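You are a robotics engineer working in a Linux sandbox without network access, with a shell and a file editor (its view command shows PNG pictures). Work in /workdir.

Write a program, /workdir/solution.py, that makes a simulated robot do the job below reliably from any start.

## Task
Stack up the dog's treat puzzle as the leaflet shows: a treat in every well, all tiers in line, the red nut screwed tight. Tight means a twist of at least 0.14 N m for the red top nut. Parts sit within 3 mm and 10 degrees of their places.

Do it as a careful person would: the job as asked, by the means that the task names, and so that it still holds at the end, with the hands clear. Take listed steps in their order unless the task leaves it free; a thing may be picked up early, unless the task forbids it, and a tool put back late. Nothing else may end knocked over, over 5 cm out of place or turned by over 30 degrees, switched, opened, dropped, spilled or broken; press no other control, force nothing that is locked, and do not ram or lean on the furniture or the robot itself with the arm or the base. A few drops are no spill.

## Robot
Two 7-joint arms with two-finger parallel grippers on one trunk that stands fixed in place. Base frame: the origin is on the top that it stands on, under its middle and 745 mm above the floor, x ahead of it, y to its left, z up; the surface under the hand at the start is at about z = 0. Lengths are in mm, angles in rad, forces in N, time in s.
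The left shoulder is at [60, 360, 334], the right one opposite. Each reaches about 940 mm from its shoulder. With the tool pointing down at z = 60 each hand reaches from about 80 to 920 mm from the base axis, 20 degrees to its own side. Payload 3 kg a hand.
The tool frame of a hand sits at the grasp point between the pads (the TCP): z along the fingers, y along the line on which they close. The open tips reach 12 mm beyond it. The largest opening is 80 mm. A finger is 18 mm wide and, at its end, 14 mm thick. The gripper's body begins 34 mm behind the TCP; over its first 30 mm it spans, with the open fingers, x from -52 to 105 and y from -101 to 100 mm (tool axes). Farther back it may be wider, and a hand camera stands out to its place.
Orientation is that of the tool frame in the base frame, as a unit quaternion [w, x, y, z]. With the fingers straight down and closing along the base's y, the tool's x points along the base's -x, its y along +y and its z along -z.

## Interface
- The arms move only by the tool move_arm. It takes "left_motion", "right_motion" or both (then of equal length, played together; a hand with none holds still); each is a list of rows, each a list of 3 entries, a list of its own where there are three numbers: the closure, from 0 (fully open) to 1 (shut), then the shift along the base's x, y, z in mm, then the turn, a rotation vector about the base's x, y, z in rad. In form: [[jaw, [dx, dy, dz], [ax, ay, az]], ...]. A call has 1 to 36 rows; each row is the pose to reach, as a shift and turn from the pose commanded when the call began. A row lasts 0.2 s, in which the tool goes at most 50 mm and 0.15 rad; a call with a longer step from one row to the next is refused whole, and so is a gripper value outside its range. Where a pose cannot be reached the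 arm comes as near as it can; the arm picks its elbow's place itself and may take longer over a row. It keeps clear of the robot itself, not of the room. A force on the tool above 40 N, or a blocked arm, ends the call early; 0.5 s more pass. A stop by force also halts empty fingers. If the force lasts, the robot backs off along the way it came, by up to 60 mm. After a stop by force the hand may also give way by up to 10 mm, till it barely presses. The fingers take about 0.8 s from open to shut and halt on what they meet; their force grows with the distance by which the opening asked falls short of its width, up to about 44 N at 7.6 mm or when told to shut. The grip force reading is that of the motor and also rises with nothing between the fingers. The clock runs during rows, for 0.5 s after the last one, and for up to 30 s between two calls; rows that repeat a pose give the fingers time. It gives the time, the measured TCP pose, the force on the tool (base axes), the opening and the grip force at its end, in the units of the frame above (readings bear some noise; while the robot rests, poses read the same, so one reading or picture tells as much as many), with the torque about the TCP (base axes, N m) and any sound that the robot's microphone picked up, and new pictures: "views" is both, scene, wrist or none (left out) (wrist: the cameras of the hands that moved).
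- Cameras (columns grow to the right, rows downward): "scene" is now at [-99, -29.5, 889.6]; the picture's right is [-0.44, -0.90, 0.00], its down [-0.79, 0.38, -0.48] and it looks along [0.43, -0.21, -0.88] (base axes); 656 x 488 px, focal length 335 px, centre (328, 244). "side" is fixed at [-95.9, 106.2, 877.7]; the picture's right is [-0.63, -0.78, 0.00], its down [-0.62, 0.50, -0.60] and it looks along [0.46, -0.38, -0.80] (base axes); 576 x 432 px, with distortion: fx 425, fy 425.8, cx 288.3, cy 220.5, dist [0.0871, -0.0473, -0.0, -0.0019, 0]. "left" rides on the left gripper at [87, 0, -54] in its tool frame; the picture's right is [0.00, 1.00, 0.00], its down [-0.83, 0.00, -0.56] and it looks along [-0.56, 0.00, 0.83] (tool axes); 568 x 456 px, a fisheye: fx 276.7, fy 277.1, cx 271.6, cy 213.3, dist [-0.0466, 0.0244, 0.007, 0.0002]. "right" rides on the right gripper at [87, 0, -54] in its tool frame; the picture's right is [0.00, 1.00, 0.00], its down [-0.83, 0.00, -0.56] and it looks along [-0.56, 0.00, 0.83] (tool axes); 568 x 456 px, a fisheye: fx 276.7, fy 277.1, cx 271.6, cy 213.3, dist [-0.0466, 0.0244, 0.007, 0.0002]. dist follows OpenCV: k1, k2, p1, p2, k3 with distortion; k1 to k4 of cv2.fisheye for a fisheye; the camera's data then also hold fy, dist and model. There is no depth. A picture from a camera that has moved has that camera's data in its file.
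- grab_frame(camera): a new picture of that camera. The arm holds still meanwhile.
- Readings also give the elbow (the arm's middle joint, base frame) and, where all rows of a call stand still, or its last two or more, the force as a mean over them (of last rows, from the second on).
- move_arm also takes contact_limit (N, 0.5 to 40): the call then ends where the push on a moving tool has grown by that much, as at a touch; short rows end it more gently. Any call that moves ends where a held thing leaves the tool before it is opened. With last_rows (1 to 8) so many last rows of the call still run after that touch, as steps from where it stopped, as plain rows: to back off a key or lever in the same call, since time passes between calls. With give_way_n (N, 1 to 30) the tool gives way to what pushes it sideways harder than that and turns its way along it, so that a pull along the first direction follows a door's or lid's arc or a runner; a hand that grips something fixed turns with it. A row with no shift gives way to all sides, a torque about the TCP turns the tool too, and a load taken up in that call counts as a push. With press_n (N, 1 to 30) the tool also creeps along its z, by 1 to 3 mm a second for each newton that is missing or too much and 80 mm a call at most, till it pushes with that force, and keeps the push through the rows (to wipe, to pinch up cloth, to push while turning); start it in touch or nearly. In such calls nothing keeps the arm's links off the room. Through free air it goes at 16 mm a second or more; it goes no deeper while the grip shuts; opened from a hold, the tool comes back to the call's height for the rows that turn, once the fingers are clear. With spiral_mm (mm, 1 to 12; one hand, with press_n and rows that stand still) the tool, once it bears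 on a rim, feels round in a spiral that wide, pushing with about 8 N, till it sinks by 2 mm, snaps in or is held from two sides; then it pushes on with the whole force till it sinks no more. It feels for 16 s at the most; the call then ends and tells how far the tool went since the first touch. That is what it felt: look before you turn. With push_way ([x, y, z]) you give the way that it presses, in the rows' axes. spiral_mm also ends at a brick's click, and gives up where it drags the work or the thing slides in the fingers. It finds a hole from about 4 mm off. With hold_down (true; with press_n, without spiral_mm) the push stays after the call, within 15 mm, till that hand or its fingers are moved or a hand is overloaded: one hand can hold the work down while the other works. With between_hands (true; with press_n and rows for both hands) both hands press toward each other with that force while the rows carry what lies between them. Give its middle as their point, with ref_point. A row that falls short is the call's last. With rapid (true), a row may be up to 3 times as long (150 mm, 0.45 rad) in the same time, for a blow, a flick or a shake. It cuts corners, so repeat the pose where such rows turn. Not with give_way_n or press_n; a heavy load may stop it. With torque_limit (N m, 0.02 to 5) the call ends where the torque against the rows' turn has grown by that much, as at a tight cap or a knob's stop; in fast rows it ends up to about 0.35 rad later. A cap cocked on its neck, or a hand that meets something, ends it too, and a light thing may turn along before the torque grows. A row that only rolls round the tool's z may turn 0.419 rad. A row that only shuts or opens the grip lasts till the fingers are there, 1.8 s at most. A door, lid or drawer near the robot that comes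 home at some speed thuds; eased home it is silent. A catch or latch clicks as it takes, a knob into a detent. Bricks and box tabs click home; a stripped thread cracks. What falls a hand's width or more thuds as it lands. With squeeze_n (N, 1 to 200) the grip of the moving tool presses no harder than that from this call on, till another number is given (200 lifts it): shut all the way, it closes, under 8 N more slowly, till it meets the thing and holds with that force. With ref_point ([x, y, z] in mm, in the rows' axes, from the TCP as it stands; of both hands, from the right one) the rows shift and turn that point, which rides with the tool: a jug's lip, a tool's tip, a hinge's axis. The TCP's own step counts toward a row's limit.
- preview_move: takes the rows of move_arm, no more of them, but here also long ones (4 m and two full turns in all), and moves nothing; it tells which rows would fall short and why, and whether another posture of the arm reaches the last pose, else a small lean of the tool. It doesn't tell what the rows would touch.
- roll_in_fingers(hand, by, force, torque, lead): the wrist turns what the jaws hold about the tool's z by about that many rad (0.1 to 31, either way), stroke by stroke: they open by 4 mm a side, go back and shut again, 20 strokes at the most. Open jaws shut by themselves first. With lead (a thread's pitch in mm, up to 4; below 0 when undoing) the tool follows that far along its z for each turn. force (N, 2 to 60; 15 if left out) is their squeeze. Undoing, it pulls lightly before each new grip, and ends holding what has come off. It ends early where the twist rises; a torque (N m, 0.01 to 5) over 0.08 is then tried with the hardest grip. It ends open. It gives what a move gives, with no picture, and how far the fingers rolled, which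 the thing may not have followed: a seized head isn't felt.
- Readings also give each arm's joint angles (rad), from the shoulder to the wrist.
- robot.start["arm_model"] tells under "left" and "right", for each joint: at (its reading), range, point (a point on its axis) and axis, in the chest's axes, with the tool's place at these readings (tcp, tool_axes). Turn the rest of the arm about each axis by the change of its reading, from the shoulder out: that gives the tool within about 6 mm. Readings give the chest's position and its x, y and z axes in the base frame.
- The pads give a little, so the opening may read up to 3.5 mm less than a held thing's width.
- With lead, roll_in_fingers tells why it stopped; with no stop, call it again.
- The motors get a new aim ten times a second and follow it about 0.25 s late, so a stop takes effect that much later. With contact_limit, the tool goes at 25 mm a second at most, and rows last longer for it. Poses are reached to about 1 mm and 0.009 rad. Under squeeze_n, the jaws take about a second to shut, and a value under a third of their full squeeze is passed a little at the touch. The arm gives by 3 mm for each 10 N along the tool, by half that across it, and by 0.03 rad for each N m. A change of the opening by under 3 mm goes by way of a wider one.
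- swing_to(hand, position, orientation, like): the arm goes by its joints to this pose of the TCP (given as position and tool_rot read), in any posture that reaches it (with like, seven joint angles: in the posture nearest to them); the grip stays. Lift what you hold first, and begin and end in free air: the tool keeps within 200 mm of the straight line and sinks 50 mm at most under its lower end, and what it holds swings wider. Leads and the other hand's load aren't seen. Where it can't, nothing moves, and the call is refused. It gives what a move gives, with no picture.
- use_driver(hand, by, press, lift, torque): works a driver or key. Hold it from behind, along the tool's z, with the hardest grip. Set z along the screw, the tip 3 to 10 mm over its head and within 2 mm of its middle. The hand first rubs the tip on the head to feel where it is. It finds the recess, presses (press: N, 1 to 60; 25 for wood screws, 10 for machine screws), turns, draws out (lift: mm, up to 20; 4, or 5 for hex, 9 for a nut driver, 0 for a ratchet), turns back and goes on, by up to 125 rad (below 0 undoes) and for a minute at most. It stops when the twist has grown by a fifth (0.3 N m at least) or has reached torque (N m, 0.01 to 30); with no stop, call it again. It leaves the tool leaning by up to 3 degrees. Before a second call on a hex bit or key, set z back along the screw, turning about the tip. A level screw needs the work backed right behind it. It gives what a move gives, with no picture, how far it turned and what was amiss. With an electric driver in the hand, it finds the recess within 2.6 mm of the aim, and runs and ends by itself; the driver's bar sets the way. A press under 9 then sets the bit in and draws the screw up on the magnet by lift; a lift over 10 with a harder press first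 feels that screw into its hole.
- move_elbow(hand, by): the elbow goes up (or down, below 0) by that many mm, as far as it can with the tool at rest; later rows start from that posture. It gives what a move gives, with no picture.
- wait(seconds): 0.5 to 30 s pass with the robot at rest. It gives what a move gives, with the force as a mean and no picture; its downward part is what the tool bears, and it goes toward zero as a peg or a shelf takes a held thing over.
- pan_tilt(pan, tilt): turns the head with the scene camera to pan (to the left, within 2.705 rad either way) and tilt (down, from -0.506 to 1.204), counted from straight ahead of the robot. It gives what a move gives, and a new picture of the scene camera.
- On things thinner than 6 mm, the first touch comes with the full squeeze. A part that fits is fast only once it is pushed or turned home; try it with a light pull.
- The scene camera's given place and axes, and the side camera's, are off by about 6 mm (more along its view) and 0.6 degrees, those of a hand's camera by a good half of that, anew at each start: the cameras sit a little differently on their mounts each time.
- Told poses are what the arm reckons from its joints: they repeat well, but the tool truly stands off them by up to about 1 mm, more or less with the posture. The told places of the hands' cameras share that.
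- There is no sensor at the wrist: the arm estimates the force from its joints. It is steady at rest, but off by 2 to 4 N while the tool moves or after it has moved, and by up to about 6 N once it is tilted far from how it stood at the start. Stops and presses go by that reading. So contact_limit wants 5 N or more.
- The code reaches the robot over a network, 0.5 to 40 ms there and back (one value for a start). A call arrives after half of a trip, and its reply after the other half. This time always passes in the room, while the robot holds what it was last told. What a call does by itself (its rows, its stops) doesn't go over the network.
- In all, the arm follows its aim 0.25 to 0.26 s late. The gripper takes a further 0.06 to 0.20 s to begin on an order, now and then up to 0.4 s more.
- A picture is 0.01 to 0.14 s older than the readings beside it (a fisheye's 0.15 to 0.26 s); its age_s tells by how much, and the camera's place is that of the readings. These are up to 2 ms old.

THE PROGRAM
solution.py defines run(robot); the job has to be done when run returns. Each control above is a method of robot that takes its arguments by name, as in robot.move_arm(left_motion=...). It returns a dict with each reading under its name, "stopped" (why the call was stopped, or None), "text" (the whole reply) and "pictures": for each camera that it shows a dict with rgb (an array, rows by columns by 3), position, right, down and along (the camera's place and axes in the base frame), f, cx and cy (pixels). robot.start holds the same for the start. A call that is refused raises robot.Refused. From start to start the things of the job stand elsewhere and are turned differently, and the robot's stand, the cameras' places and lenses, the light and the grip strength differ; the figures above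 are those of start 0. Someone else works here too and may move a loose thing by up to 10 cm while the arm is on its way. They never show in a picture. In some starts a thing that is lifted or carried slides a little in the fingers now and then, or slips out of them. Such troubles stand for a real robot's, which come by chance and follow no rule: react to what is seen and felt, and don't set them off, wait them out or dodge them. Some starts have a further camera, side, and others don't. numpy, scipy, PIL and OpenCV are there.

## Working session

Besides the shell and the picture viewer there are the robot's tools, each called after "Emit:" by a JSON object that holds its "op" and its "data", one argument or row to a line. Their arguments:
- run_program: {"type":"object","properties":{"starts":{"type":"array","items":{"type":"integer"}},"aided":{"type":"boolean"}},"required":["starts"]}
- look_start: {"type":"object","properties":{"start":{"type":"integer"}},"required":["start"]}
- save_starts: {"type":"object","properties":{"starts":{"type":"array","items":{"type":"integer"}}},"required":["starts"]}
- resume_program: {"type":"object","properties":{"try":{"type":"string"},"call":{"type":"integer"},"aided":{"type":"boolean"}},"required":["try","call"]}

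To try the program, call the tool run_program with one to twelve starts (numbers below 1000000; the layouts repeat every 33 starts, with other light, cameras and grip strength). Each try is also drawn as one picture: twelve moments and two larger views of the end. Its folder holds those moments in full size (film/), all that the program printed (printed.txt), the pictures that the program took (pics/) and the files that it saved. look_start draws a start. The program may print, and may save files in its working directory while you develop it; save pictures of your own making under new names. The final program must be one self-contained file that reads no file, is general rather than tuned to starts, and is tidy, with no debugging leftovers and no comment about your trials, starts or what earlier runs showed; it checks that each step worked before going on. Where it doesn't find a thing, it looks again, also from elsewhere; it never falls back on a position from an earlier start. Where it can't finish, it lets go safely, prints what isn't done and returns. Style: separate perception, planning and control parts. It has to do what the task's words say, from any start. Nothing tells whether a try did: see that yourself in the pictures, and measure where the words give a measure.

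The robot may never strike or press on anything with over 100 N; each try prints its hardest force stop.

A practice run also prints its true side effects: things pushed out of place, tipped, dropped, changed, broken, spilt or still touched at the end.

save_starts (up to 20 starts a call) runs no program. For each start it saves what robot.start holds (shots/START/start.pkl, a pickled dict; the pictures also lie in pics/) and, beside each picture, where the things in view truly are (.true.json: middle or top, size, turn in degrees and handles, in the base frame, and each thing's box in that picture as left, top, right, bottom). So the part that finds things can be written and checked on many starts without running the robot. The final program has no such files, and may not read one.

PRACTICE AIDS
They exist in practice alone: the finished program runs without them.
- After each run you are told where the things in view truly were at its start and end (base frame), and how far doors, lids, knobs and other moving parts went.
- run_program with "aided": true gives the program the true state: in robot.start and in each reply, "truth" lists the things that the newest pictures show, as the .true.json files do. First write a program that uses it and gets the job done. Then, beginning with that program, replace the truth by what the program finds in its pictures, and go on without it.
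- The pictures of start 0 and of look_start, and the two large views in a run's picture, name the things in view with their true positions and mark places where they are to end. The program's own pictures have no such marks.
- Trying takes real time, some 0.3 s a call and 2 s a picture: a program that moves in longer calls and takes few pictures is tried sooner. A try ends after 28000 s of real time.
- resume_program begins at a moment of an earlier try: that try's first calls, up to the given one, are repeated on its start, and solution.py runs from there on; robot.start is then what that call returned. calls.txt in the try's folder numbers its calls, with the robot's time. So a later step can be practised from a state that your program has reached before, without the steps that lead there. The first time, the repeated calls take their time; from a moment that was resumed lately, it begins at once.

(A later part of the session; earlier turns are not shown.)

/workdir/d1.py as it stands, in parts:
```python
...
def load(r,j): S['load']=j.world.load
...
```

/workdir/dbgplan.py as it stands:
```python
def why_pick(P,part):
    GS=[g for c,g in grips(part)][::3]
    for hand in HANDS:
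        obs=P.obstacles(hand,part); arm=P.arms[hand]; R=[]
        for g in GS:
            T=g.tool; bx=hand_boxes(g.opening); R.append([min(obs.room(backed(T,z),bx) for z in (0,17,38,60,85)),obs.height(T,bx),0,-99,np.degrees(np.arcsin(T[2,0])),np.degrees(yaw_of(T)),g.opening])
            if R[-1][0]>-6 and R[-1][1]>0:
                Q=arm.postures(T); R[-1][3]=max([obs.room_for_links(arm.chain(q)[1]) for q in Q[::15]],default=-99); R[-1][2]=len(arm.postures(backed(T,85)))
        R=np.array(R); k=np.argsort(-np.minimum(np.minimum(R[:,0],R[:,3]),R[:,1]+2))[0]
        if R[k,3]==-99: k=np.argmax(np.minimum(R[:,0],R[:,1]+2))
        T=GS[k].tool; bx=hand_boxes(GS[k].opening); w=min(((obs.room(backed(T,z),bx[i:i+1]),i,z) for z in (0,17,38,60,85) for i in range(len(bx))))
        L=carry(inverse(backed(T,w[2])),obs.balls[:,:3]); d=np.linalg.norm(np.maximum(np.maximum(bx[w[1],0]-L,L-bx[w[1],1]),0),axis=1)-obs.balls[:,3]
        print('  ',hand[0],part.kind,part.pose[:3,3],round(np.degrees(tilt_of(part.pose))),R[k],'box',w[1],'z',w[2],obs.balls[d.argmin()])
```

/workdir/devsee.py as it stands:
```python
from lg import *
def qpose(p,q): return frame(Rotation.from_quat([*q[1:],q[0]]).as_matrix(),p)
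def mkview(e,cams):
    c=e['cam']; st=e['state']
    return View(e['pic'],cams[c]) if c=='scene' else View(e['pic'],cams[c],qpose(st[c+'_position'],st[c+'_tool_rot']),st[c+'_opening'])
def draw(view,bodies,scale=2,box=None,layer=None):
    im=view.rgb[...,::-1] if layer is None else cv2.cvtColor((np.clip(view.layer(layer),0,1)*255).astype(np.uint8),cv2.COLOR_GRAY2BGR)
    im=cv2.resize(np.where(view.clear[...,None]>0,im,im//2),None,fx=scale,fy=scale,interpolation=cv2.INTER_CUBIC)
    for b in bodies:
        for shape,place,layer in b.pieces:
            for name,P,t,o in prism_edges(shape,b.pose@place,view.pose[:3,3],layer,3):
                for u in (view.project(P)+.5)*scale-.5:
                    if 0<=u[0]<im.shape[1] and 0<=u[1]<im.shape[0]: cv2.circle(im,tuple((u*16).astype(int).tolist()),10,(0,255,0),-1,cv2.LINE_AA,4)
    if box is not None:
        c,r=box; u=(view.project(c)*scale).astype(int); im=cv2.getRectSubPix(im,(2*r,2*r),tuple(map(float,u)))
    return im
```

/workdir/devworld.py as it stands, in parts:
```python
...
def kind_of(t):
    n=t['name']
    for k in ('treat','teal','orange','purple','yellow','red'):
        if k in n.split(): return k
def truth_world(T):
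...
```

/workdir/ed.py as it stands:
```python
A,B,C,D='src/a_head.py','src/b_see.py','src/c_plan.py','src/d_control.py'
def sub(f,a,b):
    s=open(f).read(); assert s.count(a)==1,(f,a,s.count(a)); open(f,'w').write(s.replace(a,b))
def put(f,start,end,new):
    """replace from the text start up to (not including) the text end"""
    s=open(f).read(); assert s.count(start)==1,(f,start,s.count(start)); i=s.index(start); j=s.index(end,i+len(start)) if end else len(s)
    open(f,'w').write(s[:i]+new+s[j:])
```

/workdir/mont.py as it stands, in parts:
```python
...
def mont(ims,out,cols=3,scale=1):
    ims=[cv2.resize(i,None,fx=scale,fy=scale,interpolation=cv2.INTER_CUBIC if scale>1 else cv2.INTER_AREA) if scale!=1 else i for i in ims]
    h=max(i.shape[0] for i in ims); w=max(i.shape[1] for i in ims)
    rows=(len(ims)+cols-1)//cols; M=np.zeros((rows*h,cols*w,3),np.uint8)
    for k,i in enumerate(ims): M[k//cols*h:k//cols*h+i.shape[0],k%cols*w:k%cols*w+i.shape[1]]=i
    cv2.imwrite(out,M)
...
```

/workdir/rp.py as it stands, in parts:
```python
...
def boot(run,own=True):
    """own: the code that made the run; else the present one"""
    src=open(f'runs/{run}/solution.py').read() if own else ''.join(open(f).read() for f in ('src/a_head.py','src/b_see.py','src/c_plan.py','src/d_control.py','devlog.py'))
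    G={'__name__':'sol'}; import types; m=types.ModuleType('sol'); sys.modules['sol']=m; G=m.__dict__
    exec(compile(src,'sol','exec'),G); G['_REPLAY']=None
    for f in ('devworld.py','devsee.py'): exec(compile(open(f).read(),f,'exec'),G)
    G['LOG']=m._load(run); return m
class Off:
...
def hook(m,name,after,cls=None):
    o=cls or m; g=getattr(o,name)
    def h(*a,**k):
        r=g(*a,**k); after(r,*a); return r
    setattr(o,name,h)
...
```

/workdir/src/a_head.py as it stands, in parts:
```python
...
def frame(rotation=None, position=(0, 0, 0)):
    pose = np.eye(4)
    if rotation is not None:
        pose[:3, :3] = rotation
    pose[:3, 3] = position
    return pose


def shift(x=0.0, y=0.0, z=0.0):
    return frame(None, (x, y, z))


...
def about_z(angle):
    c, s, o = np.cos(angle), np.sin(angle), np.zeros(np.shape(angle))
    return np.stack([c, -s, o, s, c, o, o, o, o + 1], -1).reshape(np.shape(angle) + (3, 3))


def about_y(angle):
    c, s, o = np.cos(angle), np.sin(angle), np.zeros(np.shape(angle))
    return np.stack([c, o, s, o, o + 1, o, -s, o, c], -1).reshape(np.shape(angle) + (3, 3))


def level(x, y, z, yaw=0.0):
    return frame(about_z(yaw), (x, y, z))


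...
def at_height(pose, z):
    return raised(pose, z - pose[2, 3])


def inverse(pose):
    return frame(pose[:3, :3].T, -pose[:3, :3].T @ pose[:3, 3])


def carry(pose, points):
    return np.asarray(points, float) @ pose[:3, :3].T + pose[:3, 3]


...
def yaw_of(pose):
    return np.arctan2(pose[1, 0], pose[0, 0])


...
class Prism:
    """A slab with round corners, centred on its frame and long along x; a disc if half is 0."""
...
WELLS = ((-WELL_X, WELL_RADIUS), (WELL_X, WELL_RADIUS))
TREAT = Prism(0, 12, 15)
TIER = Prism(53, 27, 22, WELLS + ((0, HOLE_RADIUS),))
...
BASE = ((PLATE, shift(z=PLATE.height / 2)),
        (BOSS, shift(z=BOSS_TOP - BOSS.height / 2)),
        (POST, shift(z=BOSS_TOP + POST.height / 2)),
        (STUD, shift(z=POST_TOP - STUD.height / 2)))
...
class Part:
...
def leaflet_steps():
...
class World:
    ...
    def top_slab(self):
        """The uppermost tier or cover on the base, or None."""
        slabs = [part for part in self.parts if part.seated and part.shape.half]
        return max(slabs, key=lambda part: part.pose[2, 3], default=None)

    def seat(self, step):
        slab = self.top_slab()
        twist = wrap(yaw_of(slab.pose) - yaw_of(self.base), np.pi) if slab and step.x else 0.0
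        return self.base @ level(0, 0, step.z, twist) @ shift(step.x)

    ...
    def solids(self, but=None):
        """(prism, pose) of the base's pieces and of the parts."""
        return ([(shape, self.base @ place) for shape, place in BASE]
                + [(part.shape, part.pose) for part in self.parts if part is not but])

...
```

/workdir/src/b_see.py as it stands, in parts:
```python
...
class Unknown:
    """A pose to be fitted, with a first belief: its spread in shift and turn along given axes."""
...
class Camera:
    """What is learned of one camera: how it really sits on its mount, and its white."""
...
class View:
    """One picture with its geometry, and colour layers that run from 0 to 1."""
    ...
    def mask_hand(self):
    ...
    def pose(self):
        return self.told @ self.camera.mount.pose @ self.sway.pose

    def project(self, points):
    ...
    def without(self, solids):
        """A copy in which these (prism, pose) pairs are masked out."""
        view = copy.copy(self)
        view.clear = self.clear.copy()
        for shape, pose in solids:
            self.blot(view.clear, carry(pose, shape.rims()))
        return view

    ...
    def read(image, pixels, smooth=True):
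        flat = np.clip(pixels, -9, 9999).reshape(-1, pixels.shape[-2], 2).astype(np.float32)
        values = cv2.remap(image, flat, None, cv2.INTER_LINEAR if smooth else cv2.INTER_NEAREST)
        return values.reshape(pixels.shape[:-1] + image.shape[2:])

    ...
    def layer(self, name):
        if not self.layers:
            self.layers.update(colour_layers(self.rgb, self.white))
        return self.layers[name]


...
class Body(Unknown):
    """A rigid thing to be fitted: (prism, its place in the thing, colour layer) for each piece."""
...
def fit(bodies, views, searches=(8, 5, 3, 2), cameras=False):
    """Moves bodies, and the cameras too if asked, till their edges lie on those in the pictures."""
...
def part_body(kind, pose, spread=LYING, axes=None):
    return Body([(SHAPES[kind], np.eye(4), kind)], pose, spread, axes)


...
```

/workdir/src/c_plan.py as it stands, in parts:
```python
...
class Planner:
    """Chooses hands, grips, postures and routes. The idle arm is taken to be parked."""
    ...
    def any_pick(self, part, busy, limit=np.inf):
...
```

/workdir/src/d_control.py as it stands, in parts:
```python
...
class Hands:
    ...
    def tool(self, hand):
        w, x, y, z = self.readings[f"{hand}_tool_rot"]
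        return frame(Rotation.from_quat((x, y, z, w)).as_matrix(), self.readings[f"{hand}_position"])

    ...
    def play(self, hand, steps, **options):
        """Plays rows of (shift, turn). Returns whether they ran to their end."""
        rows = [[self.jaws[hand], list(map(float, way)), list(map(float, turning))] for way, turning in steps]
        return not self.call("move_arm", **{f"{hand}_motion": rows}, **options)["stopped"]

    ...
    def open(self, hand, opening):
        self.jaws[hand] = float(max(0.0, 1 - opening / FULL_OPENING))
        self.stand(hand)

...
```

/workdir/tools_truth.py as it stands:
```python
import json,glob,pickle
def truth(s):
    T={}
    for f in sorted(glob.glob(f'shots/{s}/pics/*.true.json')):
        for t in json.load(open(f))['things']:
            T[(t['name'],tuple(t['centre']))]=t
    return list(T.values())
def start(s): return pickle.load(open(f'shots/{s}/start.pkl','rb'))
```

```bash
cd /workdir; cat > t_collect.py <<'E'
from rp import *
import pickle
run=sys.argv[1]; m=boot(run); S={}; out=[]
def pv(v): return dict(rgb=v.rgb,told=v.told,focal=v.focal,centre=v.centre,fisheye=v.fisheye,white=v.white,opening=v.opening,tool=v.tool,clear=v.clear,mount=v.camera.mount.pose)
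def pin(r,part,views): S['pick']=[pv(v) for v in views]; S['pose']=part.pose.copy(); S['held']=[]
def held(r,part,view,before): S['held'].append(pv(view))
def tk(r,j,pick):
    if r: S['kin']=j.world.load.in_hand.copy()
def go(r,j,pose,seated): S['T']=j.hands.tool(j.busy); S['seat']=pose
def well(r,world,view,seat):
    b=[t for t in m.R.truth if t['name']=='puzzle base'][0]; B=m.level(*b['centre'][:2],10,np.radians(b['yaw']))
    w=min([m.carry(B,(s*53,0,seat[2,3]-10)) for s in (1,-1)],key=lambda p:np.linalg.norm(p-seat[:3,3]))
    t=np.array(min([t for t in m.R.truth if 'treat' in t['name']],key=lambda t:np.linalg.norm(t['centre']-w))['centre'],float)
    out.append({**S,'after':pv(view),'true':t-w,'hand':m.JOB.busy,'run':run,'post':world.solids()[2:4] and world.base.copy(),'slab':world.top_slab() and world.top_slab().kind})
hook(m,'pinpoint',pin); hook(m,'fit_held',held); hook(m,'take',tk,m.Job); hook(m,'fit_treat_in_well',well); hook(m,'let_go',go,m.Job)
play(m,None); pickle.dump(out,open(f'v/tr_{run}.pkl','wb'))
E
export OMP_NUM_THREADS=1; (python3 t_collect.py 020_start4; python3 t_collect.py 020_start7) & (python3 t_collect.py 020_start31; python3 t_collect.py 020_start19); wait
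python3 - <<'E'
from ed import *
sub(A,"TREAT = Prism(0, 12, 15)","TREAT = Prism(0, 11.9, 15, bevels=((1.5, 1.5), (1.5, 1.5)))")
E
cat > cur.py <<'E'
import sys,types,pickle,glob,numpy as np
from mont import mont
np.set_printoptions(precision=1,suppress=True,linewidth=220)
m=types.ModuleType('sol'); sys.modules['sol']=m
exec(compile(''.join(open(f).read() for f in ('src/a_head.py','src/b_see.py','src/c_plan.py','src/d_control.py','devsee.py')),'sol','exec'),m.__dict__)
def mk(d,fresh=False):
    v=m.View.__new__(m.View); v.__dict__.update(d); v.camera=m.Camera(); v.camera.mount.pose=d['mount']; v.layers={}; v.sway=m.Unknown(np.eye(4),(1,)*6)
    if fresh: v.mask_hand()
    return v
f=lambda v:'['+' '.join(f'{x:4.1f}' for x in v)+']'
E
cat > t_ev.py <<'E'
from cur import *
R=[]; ims=[]
RING=m.Prism(0,.01,.01,((0,18.),))
def ring(seat,views,zs,s=(6,4,3,2,2)):
    b=m.Body([(RING,m.shift(z=10.5),'shade')],seat,(5,5,zs,.001,.001,.001)); m.fit([b],views,s); return b
for fn in sorted(glob.glob('v/tr_020*.pkl')):
  for d in pickle.load(open(fn,'rb')):
    post=[(s,d['post']@p) for s,p in m.BASE[2:]]; Y=m.about_z(m.yaw_of(d['T'])); seat=d['seat']
    a=mk(d['after']).without(post); w=ring(seat,[a],.6)
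    t=m.Body([(m.Prism(0,11.3,.01),m.shift(z=7),'light')],w.pose,(5,5,.01,.001,.001,.001)); m.fit([t],[a],(8,5,3,2))
    off=((t.pose-w.pose)[:3,3]@Y)[:2]
    # centre dot
    g=np.mgrid[-2.5:2.51:.1,-2.5:2.51:.1,:1].reshape(3,-1).T+t.pose[:3,3]+(0,0,7.5); L=a.read(m.cv2.GaussianBlur(a.layer('light'),(0,0),.7),a.project(g)); dot=((g[L.argmin()]-w.pose[:3,3])@Y)[:2]
    ims.append(m.draw(a,[t,w],3,(seat[:3,3]+(0,0,9),100)))
    pv=[mk(v) for v in d['pick']]; hv=[mk(v,1) for v in d['held']]; row={}
    ground=17.5 if d['pose'][2,3]>13 else 7.5
    def pick(views,zs):
        b=m.part_body('treat',m.at_height(d['pose'],ground),(5,5,zs,.001,.001,.001)); m.fit([b],views,(3,2,2)); return m.inverse(hv[0].tool)@b.pose
    k0=pick(pv,.01)
    def hand(v):
        k=k0.copy(); k[1,3]=0
        b=m.part_body('treat',v.tool@k,(5,2,.01,.001,.001,.001)); m.fit([b],[v.without(post)],(6,4,3,2)); return m.inverse(v.tool)@b.pose,b.quality
    H=[hand(v) for v in hv]; h=max(H[1:],key=lambda p:p[1])[0]
    low=hv[-1].without(post+[(m.Prism(0,13,17),hv[-1].tool@h)])
    def pred(k,wl,y=None):
        k=k.copy(); k[1,3]=h[1,3] if y is None else y
        return (((d['T']@k)-wl.pose)[:3,3]@Y)[:2]-dot
    row=dict(old=(((d['T']@d['kin'])-seat)[:3,3]@Y)[:2]-dot,par=pred(pick(pv,2),ring(seat,[a,low],2)),fix=pred(k0,ring(seat,[a,low],.01)),high=pred(pick(pv[:1],.01),ring(seat,[a],.01)),near=pred(h,ring(seat,[low],.01)))
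    print(d['run'][9:],d['hand'][0],'true',f((d['true']@Y)[:2]),'disc',f(off),'dot',f(dot),f'q{w.quality:.2f} {t.quality:.2f}','hx',f([x[0][0,3]-k0[0,3] for x in H]),f'hy{h[1,3]:4.1f}',*[k+f(v) for k,v in row.items()])
    R.append({**row,'true':(d['true']@Y)[:2]-dot,'disc':off-dot})
np.set_printoptions(precision=2)
for k in R[0]: v=np.array([r[k] for r in R]); print(k,v.mean(0),v.std(0))
mont(ims,'v/a.png',8)
E
python3 t_ev.py
```

```text
19 l true [-0.5 -1.5] disc [-1.0 -0.8] dot [-0.9 -0.9] q0.74 0.97 hx [-1.0 -2.1 -2.2] hy 1.7 old[ 0.7  1.0] par[ 2.3 -0.1] fix[ 1.6 -0.1] high[ 1.6 -0.2] near[-0.3 -0.1]
19 l true [ 3.7 -0.5] disc [ 2.7 -0.4] dot [ 3.1 -0.7] q0.70 0.88 hx [-1.5 -1.4 -1.3] hy 1.9 old[-1.0  1.4] par[ 1.2 -0.6] fix[ 0.2 -0.7] high[ 0.2 -0.9] near[-0.9 -0.6]
19 r true [ 1.3  0.9] disc [ 0.9  0.1] dot [ 1.3  0.1] q0.71 0.93 hx [-0.8 -0.4  0.1] hy 0.3 old[-1.0  0.1] par[ 0.1 -0.2] fix[-0.3 -0.2] high[-0.3 -0.3] near[-0.6 -0.1]
19 l true [ 1.4 -2.1] disc [ 0.4 -2.0] dot [ 1.1 -2.2] q0.70 0.90 hx [-0.6 -2.0 -1.6] hy 1.8 old[-0.8  1.9] par[ 1.8 -0.1] fix[ 0.5 -0.1] high[ 1.2 -0.1] near[-0.8  0.2]
19 l true [ 0.0 -2.1] disc [ 0.6 -2.2] dot [ 0.7 -1.7] q0.71 0.93 hx [-1.0 -1.9 -1.4] hy 1.8 old[-0.3  1.5] par[ 1.2 -0.2] fix[ 0.7 -0.3] high[ 0.9 -0.3] near[-0.8 -0.2]
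19 l true [-0.8 -1.4] disc [-0.9 -1.2] dot [-0.4 -1.1] q0.73 0.97 hx [-0.9 -1.7 -1.8] hy 1.9 old[ 0.1  1.7] par[ 1.0 -0.2] fix[ 0.2 -0.3] high[ 0.4 -0.3] near[-1.2 -0.2]
19 r true [ 2.5 -0.2] disc [ 2.3 -0.8] dot [ 3.0 -1.1] q0.75 0.87 hx [-1.4 -0.8 -0.3] hy 0.7 old[-1.3  1.1] par[-0.5  0.5] fix[-1.1  0.5] high[-1.2  0.4] near[-1.5  0.6]
19 r true [ 0.5  0.5] disc [-0.6 -0.2] dot [-0.3  0.2] q0.75 0.83 hx [-0.8 -1.2 -0.6] hy-0.1 old[-0.2 -0.1] par[ 0.6 -0.0] fix[-0.1 -0.0] high[-0.2  0.1] near[-1.3 -0.0]
31 l true [ 0.5 -0.5] disc [ 0.0 -0.2] dot [ 0.7 -0.4] q0.73 0.94 hx [-0.8 -0.1  0.9] hy 1.3 old[-2.4  0.7] par[-0.8 -0.0] fix[-1.6 -0.0] high[-1.2 -0.3] near[-1.6  0.1]
31 l true [ 1.6 -0.1] disc [ 0.9 -0.1] dot [ 1.7  0.0] q0.72 0.92 hx [-1.7 -0.3 -0.2] hy 1.0 old[-1.8  0.9] par[-0.3 -0.2] fix[-1.4 -0.2] high[-0.7 -0.4] near[-0.9 -0.1]
31 l true [-1.5 -0.5] disc [-2.2 -0.9] dot [-2.2 -0.8] q0.76 0.95 hx [-1.0  0.4  0.7] hy 1.2 old[-0.3  0.8] par[ 0.0 -0.3] fix[-0.2 -0.3] high[-0.4 -0.5] near[ 0.4 -0.2]
31 l true [-1.1 -1.8] disc [-0.9 -1.0] dot [-0.6 -0.6] q0.70 0.84 hx [-0.7 -1.1 -0.6] hy 1.1 old[ 0.4  0.6] par[ 1.3 -0.6] fix[ 0.5 -0.6] high[ 0.8 -0.8] near[-0.6 -0.5]
31 l true [ 2.2 -0.0] disc [ 1.5 -0.6] dot [ 2.0 -0.5] q0.73 0.94 hx [-0.7 -1.9  0.3] hy 0.5 old[-2.2  0.4] par[-0.2 -0.2] fix[-1.0 -0.3] high[-0.5 -0.3] near[-0.6 -0.2]
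31 l true [ 2.1 -1.5] disc [ 2.3 -0.6] dot [ 2.7 -0.4] q0.75 0.96 hx [ 0.7 -0.8 -2.8] hy 0.6 old[-3.1  0.4] par[-0.3 -0.3] fix[-1.1 -0.3] high[-0.9 -0.4] near[-0.7 -0.2]
31 r true [ 2.4  0.9] disc [ 1.8 -0.3] dot [ 2.2 -0.1] q0.74 0.92 hx [-2.4 -1.6 -1.1] hy 0.7 old[-0.1  0.5] par[ 0.4 -0.3] fix[ 0.4 -0.4] high[ 0.4 -0.5] near[-0.8 -0.2]
4 l true [ 2.5 -0.5] disc [ 1.9 -0.1] dot [ 2.2  0.3] q0.69 0.92 hx [-0.8 -2.1 -2.2] hy 1.3 old[ 1.1  0.2] par[ 2.0 -0.8] fix[ 2.0 -0.8] high[ 1.8 -1.1] near[ 0.1 -0.7]
4 l true [-0.5 -0.5] disc [-0.9  0.2] dot [-0.7  0.3] q0.71 0.88 hx [-0.6  0.6  0.8] hy 1.3 old[ 0.5  0.7] par[ 2.1 -0.7] fix[ 1.1 -0.7] high[ 1.2 -0.8] near[ 1.8 -0.6]
4 l true [ 0.6 -1.5] disc [ 1.6 -1.1] dot [ 2.4 -1.1] q0.70 0.95 hx [-1.2 -1.7 -1.5] hy 1.0 old[ 0.2  1.0] par[ 1.4  0.0] fix[ 1.0  0.0] high[ 0.8 -0.1] near[-0.5  0.1]
4 l true [ 2.8 -0.7] disc [ 2.2 -1.8] dot [ 3.0 -2.0] q0.72 0.91 hx [-0.7 -2.1  0.0] hy 1.7 old[-0.2  1.4] par[ 1.7 -0.3] fix[ 0.6 -0.3] high[ 0.9 -0.2] near[-0.9 -0.2]
4 r true [ 1.6  0.1] disc [ 0.7 -0.2] dot [ 0.7 -0.5] q0.66 0.91 hx [-0.6 -1.0 -0.3] hy-0.1 old[-0.3  0.6] par[ 1.1  0.5] fix[ 0.5  0.5] high[ 0.1  0.4] near[-0.3  0.6]
4 r true [ 1.6 -0.1] disc [ 0.3  0.1] dot [ 0.5 -0.1] q0.66 0.91 hx [-0.5 -0.0  0.5] hy 0.5 old[-1.3  0.4] par[ 0.3 -0.0] fix[-0.7 -0.0] high[-0.4 -0.1] near[-0.7  0.0]
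4 l true [ 0.7 -1.4] disc [ 0.6 -0.4] dot [ 0.6 -0.3] q0.70 0.95 hx [-0.9 -2.6 -1.5] hy 1.7 old[ 2.6  1.2] par[ 1.5 -0.4] fix[ 1.8 -0.4] high[ 1.6 -0.4] near[ 0.4 -0.4]
4 l true [ 2.1 -1.4] disc [ 1.2 -1.3] dot [ 1.6 -1.4] q0.75 0.94 hx [-0.2 -0.9 -0.6] hy 1.7 old[-0.7  1.3] par[ 1.5 -0.4] fix[ 0.9 -0.5] high[ 1.0 -0.6] near[ 0.6 -0.3]
7 l true [ 3.5  0.4] disc [ 2.8  0.9] dot [ 3.1  0.9] q0.72 0.95 hx [-1.0  0.3  1.4] hy-0.2 old[-2.2 -0.8] par[-0.6 -0.0] fix[-0.9 -0.0] high[-1.0 -0.2] near[-0.4 -0.0]
7 l true [ 2.5  0.2] disc [ 2.1  0.9] dot [ 2.6  0.9] q0.70 0.84 hx [-0.6  0.0  0.2] hy-0.2 old[-2.3 -0.4] par[ 0.2 -0.2] fix[-0.7 -0.2] high[-0.5 -0.3] near[-0.4 -0.2]
7 l true [ 2.5  0.4] disc [ 1.6  0.5] dot [ 2.4  0.8] q0.69 0.92 hx [-0.5  0.5  1.5] hy-0.3 old[-2.6 -0.8] par[-0.9 -0.3] fix[-2.0 -0.3] high[-1.3 -0.6] near[-1.4 -0.3]
7 l true [ 3.5 -0.0] disc [ 1.9  0.7] dot [ 2.9  0.5] q0.69 0.87 hx [-1.8 -1.8 -2.1] hy-0.6 old[-0.0 -0.5] par[ 1.2 -0.1] fix[ 0.1 -0.1] high[ 0.2 -0.2] near[-0.9 -0.0]
7 r true [ 2.3 -1.2] disc [ 2.7 -0.2] dot [ 2.7  0.1] q0.75 0.92 hx [-1.0 -1.0 -0.4] hy 0.4 old[-3.1 -0.1] par[-0.8 -0.4] fix[-1.2 -0.4] high[-0.9 -0.7] near[-2.2 -0.2]
7 l true [ 3.5  1.4] disc [ 2.7  1.5] dot [ 3.1  1.8] q0.71 0.90 hx [-0.4 -0.5  0.1] hy-0.7 old[-2.8 -1.5] par[-0.9 -0.7] fix[-1.3 -0.7] high[-1.0 -0.8] near[-1.3 -0.6]
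7 r true [ 0.9 -1.3] disc [-0.4 -1.6] dot [-0.4 -1.4] q0.69 0.95 hx [-0.6 -1.4 -0.5] hy 0.8 old[ 0.2  1.0] par[ 1.8  0.0] fix[ 0.6 -0.0] high[ 0.8 -0.0] near[-0.7  0.0]
old [-0.8   0.56] [1.34 0.79]
par [ 0.65 -0.22] [1.   0.29]
fix [-0.03 -0.24] [1.03 0.3 ]
high [ 0.11 -0.35] [0.92 0.34]
near [-0.63 -0.16] [0.76 0.3 ]
true [ 0.13 -0.16] [0.61 0.65]
disc [-0.39 -0.06] [0.27 0.22]
```

```bash
cd /workdir; cat > d3.py <<'E'
from rp import *
run=sys.argv[1]; m=boot(run,len(sys.argv)<3); ims=[]
f=lambda k:'None' if k is None else f'[{k[0,3]:5.1f} {k[1,3]:4.1f} {k[2,3]:4.1f} p{np.degrees(np.arctan2(k[0,2],-k[2,2])):5.1f}]'
def held(r,part,view,before):
    if part.kind!='treat':
        if m.JOB.world.load is None: print('\n',len(m.R.log)-1,part.kind,'kin',f(before),end=' ')
        print(f(r),end=' ')
hook(m,'fit_held',held)
o=sys.stdout; play(m,None)
for n,k,o in m.LOG:
    if n=='roll_in_fingers' or k.get('spiral_mm'):
        h=k.get('hand') or ('left' if 'left_motion' in k else 'right'); t=o['text']; print('\n',n,o['clock'],o[h+'_position'],o[h+'_opening'],o[h+'_wrist_force'],o[h+'_moment'],[ (a,b) for a,b in o.items() if not a.startswith(('left','right','chest','head')) and a not in('text','truth','pictures','clock')],end='')
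        if n=='roll_in_fingers' and o['stopped']: print('\n',t[:600])
E
export OMP_NUM_THREADS=1; (python3 d3.py 020_start4; python3 d3.py 020_start7) > p0.txt 2>&1 & (python3 d3.py 020_start31; python3 d3.py 020_start19 | grep -v "^ roll_in") > p1.txt 2>&1; wait; cat p0.txt p1.txt | cut -c1-420
```

```text
 108 teal kin [ 27.2  0.0 16.6 p 15.0] [ 27.3 -0.0 16.3 p 15.6] [ 26.6 -0.0 16.1 p 15.9] 
 186 orange kin [ 38.7 -0.0  6.1 p  0.0] [ 38.7  0.0  5.4 p  0.5] [ 38.4 -0.4  5.3 p  0.3] 
 257 purple kin [ 39.4  0.0  7.0 p -0.0] [ 39.7  0.1  6.5 p -0.2] [ 40.1 -0.1  6.6 p -0.0] 
 376 yellow kin [ -0.6  0.0  9.6 p 15.0] [ -0.4  0.2  8.8 p 14.5] [ -0.9 -0.2  8.5 p 14.6] 
 398 red kin [ -0.2  0.0  8.1 p  0.0] [ -0.1  0.0  8.1 p  0.1] [ -1.7  0.4  8.1 p  0.1] 
 move_arm 174.0 [377.6, -288.0, 65.4] 53.8 [0.3, 0.7, 0.4] [-0.31, -0.02, 0.01] [('stopped', 'stopped in row 3 (right hand): it sank and bears again, or is held from two sides; the commanded pose is now the measured one'), ('the right tool went since the first touch', [-0.6, 0.1, -30.9]), ('stopped in row 3 (right hand)', 'it sank and bears again, or is held from two sides; the commanded pose is now the measured one'
 roll_in_fingers 556.4 [356.8, -265.2, 153.9] 54.4 [1.0, -1.9, -0.2] [0.32, 0.03, -0.14] [('stopped', None), ('fingers rolled', 6.004), ('strokes', 3)]
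 roll_in_fingers 586.3 [357.7, -265.3, 153.2] 54.2 [0.1, -2.2, 0.3] [0.43, -0.03, -0.03] [('stopped', None), ('fingers rolled', 6.004), ('strokes', 3)]
 roll_in_fingers 617.6 [357.1, -265.0, 151.9] 54.2 [0.2, -2.3, -0.3] [0.36, 0.03, 0.05] [('stopped', None), ('fingers rolled', 6.004), ('strokes', 4)]
 roll_in_fingers 648.4 [356.9, -265.3, 150.9] 54.2 [-2.2, 0.0, -0.4] [0.45, -0.32, -0.14] [('stopped', None), ('fingers rolled', 6.004), ('strokes', 4)]
 roll_in_fingers 679.0 [356.8, -265.4, 149.8] 54.2 [0.1, -1.6, -0.1] [0.31, -0.23, 0.0] [('stopped', None), ('fingers rolled', 6.004), ('strokes', 4)]
 roll_in_fingers 710.0 [357.1, -265.4, 148.7] 54.2 [-0.8, -1.4, -1.8] [0.36, -0.22, -0.15] [('stopped', None), ('fingers rolled', 6.004), ('strokes', 4)]
 roll_in_fingers 736.7 [357.3, -265.0, 149.1] 54.4 [1.3, -0.7, 0.4] [0.32, 0.07, 0.11] [('stopped', 'the twist at the wrist rose to the torque asked for'), ('fingers rolled', 2.688), ('strokes', 4)]
 clock: 736.7
left_position: [357.3, -265.0, 149.1]
left_tool_rot: [-0.016, 0.813, 0.582, -0.002]
left_wrist_force: [1.3, -0.7, 0.4]
left_mean force: [0.6, -0.63, 0.11]
left_moment: [0.32, 0.07, 0.11]
left_opening: 54.4
left_gripper_force: 0.0
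left_joint angles: [0.798, 0.703, 0.401, 1.574, -0.3, 0.958, -0.606]
left_elbow: [220.2, 150.0, 525.9]
right_position: [219.6, -770.9, 367.9]
right_tool_rot: [0.0, 0.199, 0.98, 0.0]
right_wrist_force: [-1.5, -2.0, 0.5]
right_mean force: [-1.42, -2.16, 0.3]
right_moment: [0.27, -0.09, -0.03]
right_opening: 64.3
right_gripper_force: 0.2
right_joint angles: 

 140 teal kin [ 27.0 -0.0 14.9 p 15.0] [ 27.4  0.1 14.2 p 15.6] [ 27.4  0.0 14.5 p 15.6] 
 215 orange kin [ 38.3 -0.0  7.4 p -0.0] [ 38.2  0.4  6.9 p  0.2] [ 39.1 -0.4  6.7 p  0.2] 
 292 purple kin [  0.0  0.0 10.9 p -0.0] [ -0.4  0.2 10.7 p -0.0] [ -0.5  0.7 11.1 p -0.3] [ -0.9  0.2 10.9 p -0.1] 
 313 purple kin [ 39.4  0.0  7.2 p  0.0] [ 39.5  1.1  6.5 p -0.1] [ 39.4 -0.7  6.1 p -0.1] 
 move_arm 303.8 [330.1, -238.3, 84.9] 53.6 [1.5, 0.5, 0.9] [0.06, 0.1, -0.06] [('stopped', 'stopped in row 3 (left hand): it sank and bears again, or is held from two sides; the commanded pose is now the measured one'), ('the left tool went since the first touch', [-0.7, 0.8, -56.0]), ('stopped in row 3 (left hand)', 'it sank and bears again, or is held from two sides; the commanded pose is now the measured one')]
 102 teal kin [ 27.2  0.0 15.4 p 15.0] [ 27.2  0.2 15.0 p 15.3] [ 27.3  0.2 14.9 p 15.4] 
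 185 orange kin [ 39.0 -0.0  6.6 p -0.0] [ 39.0  1.0  6.0 p -0.0] [ 38.3 -0.4  5.9 p  0.0] 
 258 purple kin [ 38.7  0.0  7.1 p  0.0] [ 38.5 -0.3  6.6 p -0.3] [ 40.6  0.8  6.7 p -0.1] 
 97 teal kin [-50.7  0.0 21.4 p-15.0] [-51.2 -0.1 21.3 p-14.8] [-51.7  0.2 21.1 p-14.8] 
 191 orange kin [  0.9  0.0  6.9 p 30.0] [  1.1  0.3  6.6 p 30.3] [  1.1  0.1  6.5 p 30.4] [  1.5  0.0  6.9 p 30.6] 
 218 orange kin [ 27.2  0.0 13.8 p 15.0] [ 27.3  0.5 13.2 p 15.4] [ 26.1 -0.7 13.0 p 15.4] 
 303 purple kin [ 38.8 -0.0  6.5 p -0.0] [ 38.9 -0.0  6.2 p  0.0] [ 37.9  1.5  6.0 p  0.1] 
 374 yellow kin [ -0.3 -0.0  9.4 p 15.0] [  0.2 -0.1  8.9 p 15.1] [ -0.4  0.2  8.7 p 14.2] 
 396 red kin [  0.3  0.0  8.4 p  0.0] [  0.4  0.1  8.4 p  0.1] [  0.1  0.4  8.4 p  0.1] 
 clock: 752.9
left_position: [357.2, -264.8, 151.2]
left_tool_rot: [-0.013, 0.827, 0.563, 0.002]
left_wrist_force: [-0.5, 0.3, -0.5]
left_mean force: [-0.36, 0.69, -0.31]
left_moment: [0.08, -0.22, 0.01]
left_opening: 53.0
left_gripper_force: 0.1
left_joint angles: [0.794, 0.698, 0.407, 1.581, -0.316, 0.956, -0.641]
left_elbow: [220.1, 151.0, 527.0]
right_position: [219.8, -770.9, 367.7]
right_tool_rot: [0.0, 0.199, 0.98, 0.0]
right_wrist_force: [0.7, -0.3, -1.3]
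right_mean force: [0.87, -0.33, -1.24]
right_moment: [0.21, -0.17, 0.4]
right_opening: 64.4
right_gripper_force: 0.1
right_joint angl
```

```bash
cd /workdir; cat plantest.py | head -60; cat devworld.py; cat pall.sh
```

```text
import sys,time,numpy as np
for f in ('src/a_head.py','src/c_plan.py','devworld.py','dbgplan.py'): exec(compile(open(f).read(),f,'exec'))
from tools_truth import truth,start
np.set_printoptions(precision=0,suppress=True,linewidth=200)
def desc(r): 
    T=r.poses[-1]; return f"{r.hand[0]} p{np.degrees(np.arcsin(T[2,0])):.0f} r{np.degrees(np.arcsin(T[2,1])):.0f} c{r.cost:.1f}"
def simulate(s,w,verbose):
    t0=time.time(); P=Planner(start(s),w); busy='left'; out=[]; q={h:PARKED[h] for h in HANDS}
    def go(r,boxes,tag):
        rt=P.route(r.hand,q[r.hand],r.posture,boxes)
        if rt is None: out.append(f'NOROUTE-{tag}{P.arms[r.hand].chain(q[r.hand])[0][:3,3]}{P.arms[r.hand].chain(r.posture)[0][:3,3]}')
        q[r.hand]=r.posture
    for step in leaflet_steps():
        for k in range(5):
            if not w.loose(step.kind): out.append('missing'); break
            pk=P.pick(step,busy)
            if pk is None and SHAPES[step.kind].half:
                part=w.loose(step.kind)[0]; t=time.time(); d=P.drag(part,busy)
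                if d: out.append(f'[DRAG {step.kind} {part.pose[:2,3]} {desc(d[0])} {d[1]} {time.time()-t:.0f}s]'); part.pose=shift(*d[1])@part.pose; continue
            pk=pk or P.clearing_pick(w.loose(step.kind),busy)
            if pk is None and verbose: why_pick(P,w.loose(step.kind)[0])
            if pk is None: out.append(f'NOPICK {step.kind} {[p.pose[:3,3] for p in w.loose(step.kind)]}'); w.parts.remove(w.loose(step.kind)[0]); break
            h=pk.reach.hand; part=pk.part
            if h!=busy: go(Reach(busy,[],PARKED[busy],0),hand_boxes(50),'park')
            busy=h; go(pk.reach,hand_boxes(pk.grip.opening),'pick'); w.parts.remove(part)
            G=pk.grip.in_hand; bx=np.vstack([hand_boxes(2*part.shape.radius),load_boxes(part.shape,G)])
            if pk.to_seat:
                pl=P.placing(h,part,step,G); go(pl,bx,'place')
                if pk.cost>5: out.append(f'[{step.kind} {part.pose[:2,3]} {desc(pk.reach)} o{pk.grip.opening:.0f} x{G[0,3]:.0f}]')
                part.pose=w.seat(step); part.seated=True; w.parts.append(part); break
            la=P.laying(h,part,G,step if part.kind==step.kind else None)
            H=la and la.poses[-1]@G
            if la is None or pk.cost>9.5 or part.kind!=step.kind: out.append(f'[{"relay" if part.kind==step.kind else "CLEAR"} {part.kind} {part.pose[:2,3]} t{np.degrees(tilt_of(part.pose)):.0f} {desc(pk.reach)} o{pk.grip.opening:.0f} > {desc(la) if la else "NOLAY"}]')
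            else: out.append('R')
            if la is None: break
            go(la,bx,'lay'); part.pose=level(H[0,3],H[1,3],10+part.shape.height/2,yaw_of(H)) if tilt_of(H)<.9 else H; w.parts.append(part)
        else: out.append('LOOP')
    print(s,f'{time.time()-t0:.0f}s',' '.join(out),flush=True)
if __name__=='__main__':
    for s in eval(sys.argv[1]): simulate(s,truth_world(truth(s)),len(sys.argv)>2)
# builds a World from a truth list (development only)
def kind_of(t):
    n=t['name']
    for k in ('treat','teal','orange','purple','yellow','red'):
        if k in n.split(): return k
def truth_world(T):
    g=lambda n:[t for t in T if t['name']==n][0]
    b=g('white toy board'); board=level(*b['centre'][:2],10,np.radians(b['yaw']))
    b=g('puzzle base'); base=level(*b['centre'][:2],10,np.radians(b['yaw']))
    b=g('puzzle leaflet'); leaf=level(*b['centre'][:2],0,np.radians(b['yaw']))@shift(y=-96.5)
    w=World(board,base,leaf)
    for t in T:
        k=kind_of(t)
        if not k: continue
        sh=SHAPES[k]; c=np.array(t['centre'],float); tl=np.radians(t['tilt']); yw=np.radians(t['yaw'])
        if t['tilt']<2: P=level(c[0],c[1],float(w.ground(c,2))+sh.height/2 if c[2]<45 else c[2],yw)
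        else:
            best=None
            for a in np.arange(0,2*np.pi,.05):
                R=turn(tl*np.array([np.cos(a),np.sin(a),0])); R=R@about_z(yw); R=about_z(yw-yaw_of(R))@R
                Q=frame(R,c); pts=carry(Q,sh.skin(3)); e=pts[:,2]-w.ground(pts)
                sc=abs(e.min())+abs(pts[:,2].min()-t['foot_top_z'][0])*.5
                if best is None or sc<best[0]: best=(sc,Q)
            P=best[1]
        w.parts.append(Part(k,P))
    return w
export OMP_NUM_THREADS=1; timeout 560 python3 plantest.py 'range(0,33,2)' $1 > p0.txt 2>&1 & timeout 560 python3 plantest.py 'range(1,33,2)' $1 > p1.txt 2>&1; wait; cat p0.txt p1.txt | grep -E 'DRAG|NO|LOOP|CLEAR|^  |Error|missing' | sed 's/\[relay [^>]*> [lr] [^]]*\]/r/g'
```

```bash
cd /workdir; cat >> t_ev.py <<'E'
E
python3 - <<'E'
s=open('/workdir/t_ev.py').read()
s=s.replace("    print(d['run'][9:]","    hm=h.copy(); hm[:3,3]=np.average([x[0][:3,3] for x in H[1:]],0,[x[1]**2+1e-6 for x in H[1:]]); wl=ring(seat,[low],.01); row['nmean']=pred(hm,wl,hm[1,3]); row['ntop']=pred(H[1][0],wl,H[1][0][1,3]); row['nlow']=pred(H[2][0],wl,H[2][0][1,3]); row['mix']=(row['nmean']+row['high'])/2; row['mix2']=(row['nmean']*2+row['fix'])/3; row['nref']=pred(H[0][0],wl,H[0][0][1,3])\n    0 and print(d['run'][9:]")
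open('/workdir/t_ev.py','w').write(s)
E
OMP_NUM_THREADS=1 python3 t_ev.py
```

```text
old [-0.8   0.56] [1.34 0.79]
par [ 0.65 -0.22] [1.   0.29]
fix [-0.03 -0.24] [1.03 0.3 ]
high [ 0.11 -0.35] [0.92 0.34]
near [-0.63 -0.16] [0.76 0.3 ]
nmean [-0.54 -0.15] [0.73 0.28]
ntop [-0.74 -0.14] [0.81 0.3 ]
nlow [-0.27 -0.12] [0.87 0.45]
mix [-0.21 -0.25] [0.71 0.3 ]
mix2 [-0.37 -0.18] [0.73 0.28]
nref [-0.6   0.34] [1.14 1.06]
true [ 0.13 -0.16] [0.61 0.65]
disc [-0.39 -0.06] [0.27 0.22]
```

```bash
cd /workdir; cat dbgplan.py; cat > t_map.py <<'E'
import sys,time,numpy as np
for f in ('src/a_head.py','src/c_plan.py','devworld.py','dbgplan.py'): exec(compile(open(f).read(),f,'exec'))
from tools_truth import truth,start
np.set_printoptions(precision=0,suppress=True,linewidth=200)
def full(s,n=9):
    w=truth_world(truth(s)); w.parts=[]
    for st in leaflet_steps()[:n]: w.parts.append(Part(st.kind,w.seat(st),True))
    return w
if __name__=='__main__':
    w=full(7); P=Planner(start(7),w)
    for pose in (level(155,-291,7.5),frame(about_z(np.radians(-136))@about_y(np.pi/2),(323,-384,12))):
        p=Part('treat',pose); w.parts.append(p); t=time.time(); print(P.any_pick(p,'left'),time.time()-t); why_pick(P,p); w.parts.remove(p)
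    import glob,json
    pts=np.array([t['centre'] for s in range(33) for t in truth(s) if kind_of(t)],float); b=carry(inverse(w.board),pts); print(b.min(0),b.max(0),np.sort(np.linalg.norm(pts[:,:2]-(60,-360),axis=1))[:12])
E
OMP_NUM_THREADS=1 python3 t_map.py
```

```text
def why_pick(P,part):
    GS=[g for c,g in grips(part)][::3]
    for hand in HANDS:
        obs=P.obstacles(hand,part); arm=P.arms[hand]; R=[]
        for g in GS:
            T=g.tool; bx=hand_boxes(g.opening); R.append([min(obs.room(backed(T,z),bx) for z in (0,17,38,60,85)),obs.height(T,bx),0,-99,np.degrees(np.arcsin(T[2,0])),np.degrees(yaw_of(T)),g.opening])
            if R[-1][0]>-6 and R[-1][1]>0:
                Q=arm.postures(T); R[-1][3]=max([obs.room_for_links(arm.chain(q)[1]) for q in Q[::15]],default=-99); R[-1][2]=len(arm.postures(backed(T,85)))
        R=np.array(R); k=np.argsort(-np.minimum(np.minimum(R[:,0],R[:,3]),R[:,1]+2))[0]
        if R[k,3]==-99: k=np.argmax(np.minimum(R[:,0],R[:,1]+2))
        T=GS[k].tool; bx=hand_boxes(GS[k].opening); w=min(((obs.room(backed(T,z),bx[i:i+1]),i,z) for z in (0,17,38,60,85) for i in range(len(bx))))
        L=carry(inverse(backed(T,w[2])),obs.balls[:,:3]); d=np.linalg.norm(np.maximum(np.maximum(bx[w[1],0]-L,L-bx[w[1],1]),0),axis=1)-obs.balls[:,3]
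        print('  ',hand[0],part.kind,part.pose[:3,3],round(np.degrees(tilt_of(part.pose))),R[k],'box',w[1],'z',w[2],obs.balls[d.argmin()])
None 0.6479499340057373
   l treat [ 155. -291.    8.] 0 [ -2.   5.  52.  42. -25.  30.  48.] box 5 z 0 [  60. -360.   70.   98.]
   r treat [ 155. -291.    8.] 0 [ -4.   3.  72.  14.  51. 165.  32.] box 9 z 60 [ 357. -265.  134.    4.]
Pick(part=Part(kind='treat', pose=array([[  -0.,    1.,   -1.,  323.],
       [  -0.,   -1.,   -1., -384.],
       [  -1.,    0.,    0.,   12.],
       [   0.,    0.,    0.,    1.]]), seated=False, views=[]), grip=Grip(tool=array([[   0.,    1.,    0.,  322.],
       [   1.,   -0.,    1., -389.],
       [   1.,    0.,   -1.,   19.],
       [   0.,    0.,    0.,    1.]]), in_hand=array([[-1.,  0., -1., -1.],
       [-0.,  1., -0.,  0.],
       [ 1.,  0., -1.,  9.],
       [ 0.,  0.,  0.,  1.]]), opening=31.8, square=False), reach=Reach(hand='right', poses=[array([[   0.,    1.,    0.,  306.],
       [   1.,   -0.,    1., -444.],
       [   1.,    0.,   -1.,   83.],
       [   0.,    0.,    0.,    1.]]), array([[   0.,    1.,    0.,  322.],
       [   1.,   -0.,    1., -389.],
       [   1.,    0.,   -1.,   19.],
       [   0.,    0.,    0.,    1.]])], posture=array([-2.,  1.,  1.,  3., -1.,  1.,  1.]), cost=np.float64(3.787185046675723)), to_seat=False, cost=np.float64(16.192985972738484)) 0.45011401176452637
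   l treat [ 323. -384.   12.] 90 [  25.   10.   12.   23.    0. -136.   40.] box 5 z 0 [ 369. -315.   88.    0.]
   r treat [ 323. -384.   12.] 90 [  25.   10.    0.   42.    0. -136.   40.] box 5 z 0 [ 369. -315.   88.    0.]
[-387. -308.   -2.] [349. 150.  11.] [124. 126. 130. 130. 134. 134. 136. 139. 141. 144. 147. 148.]
```

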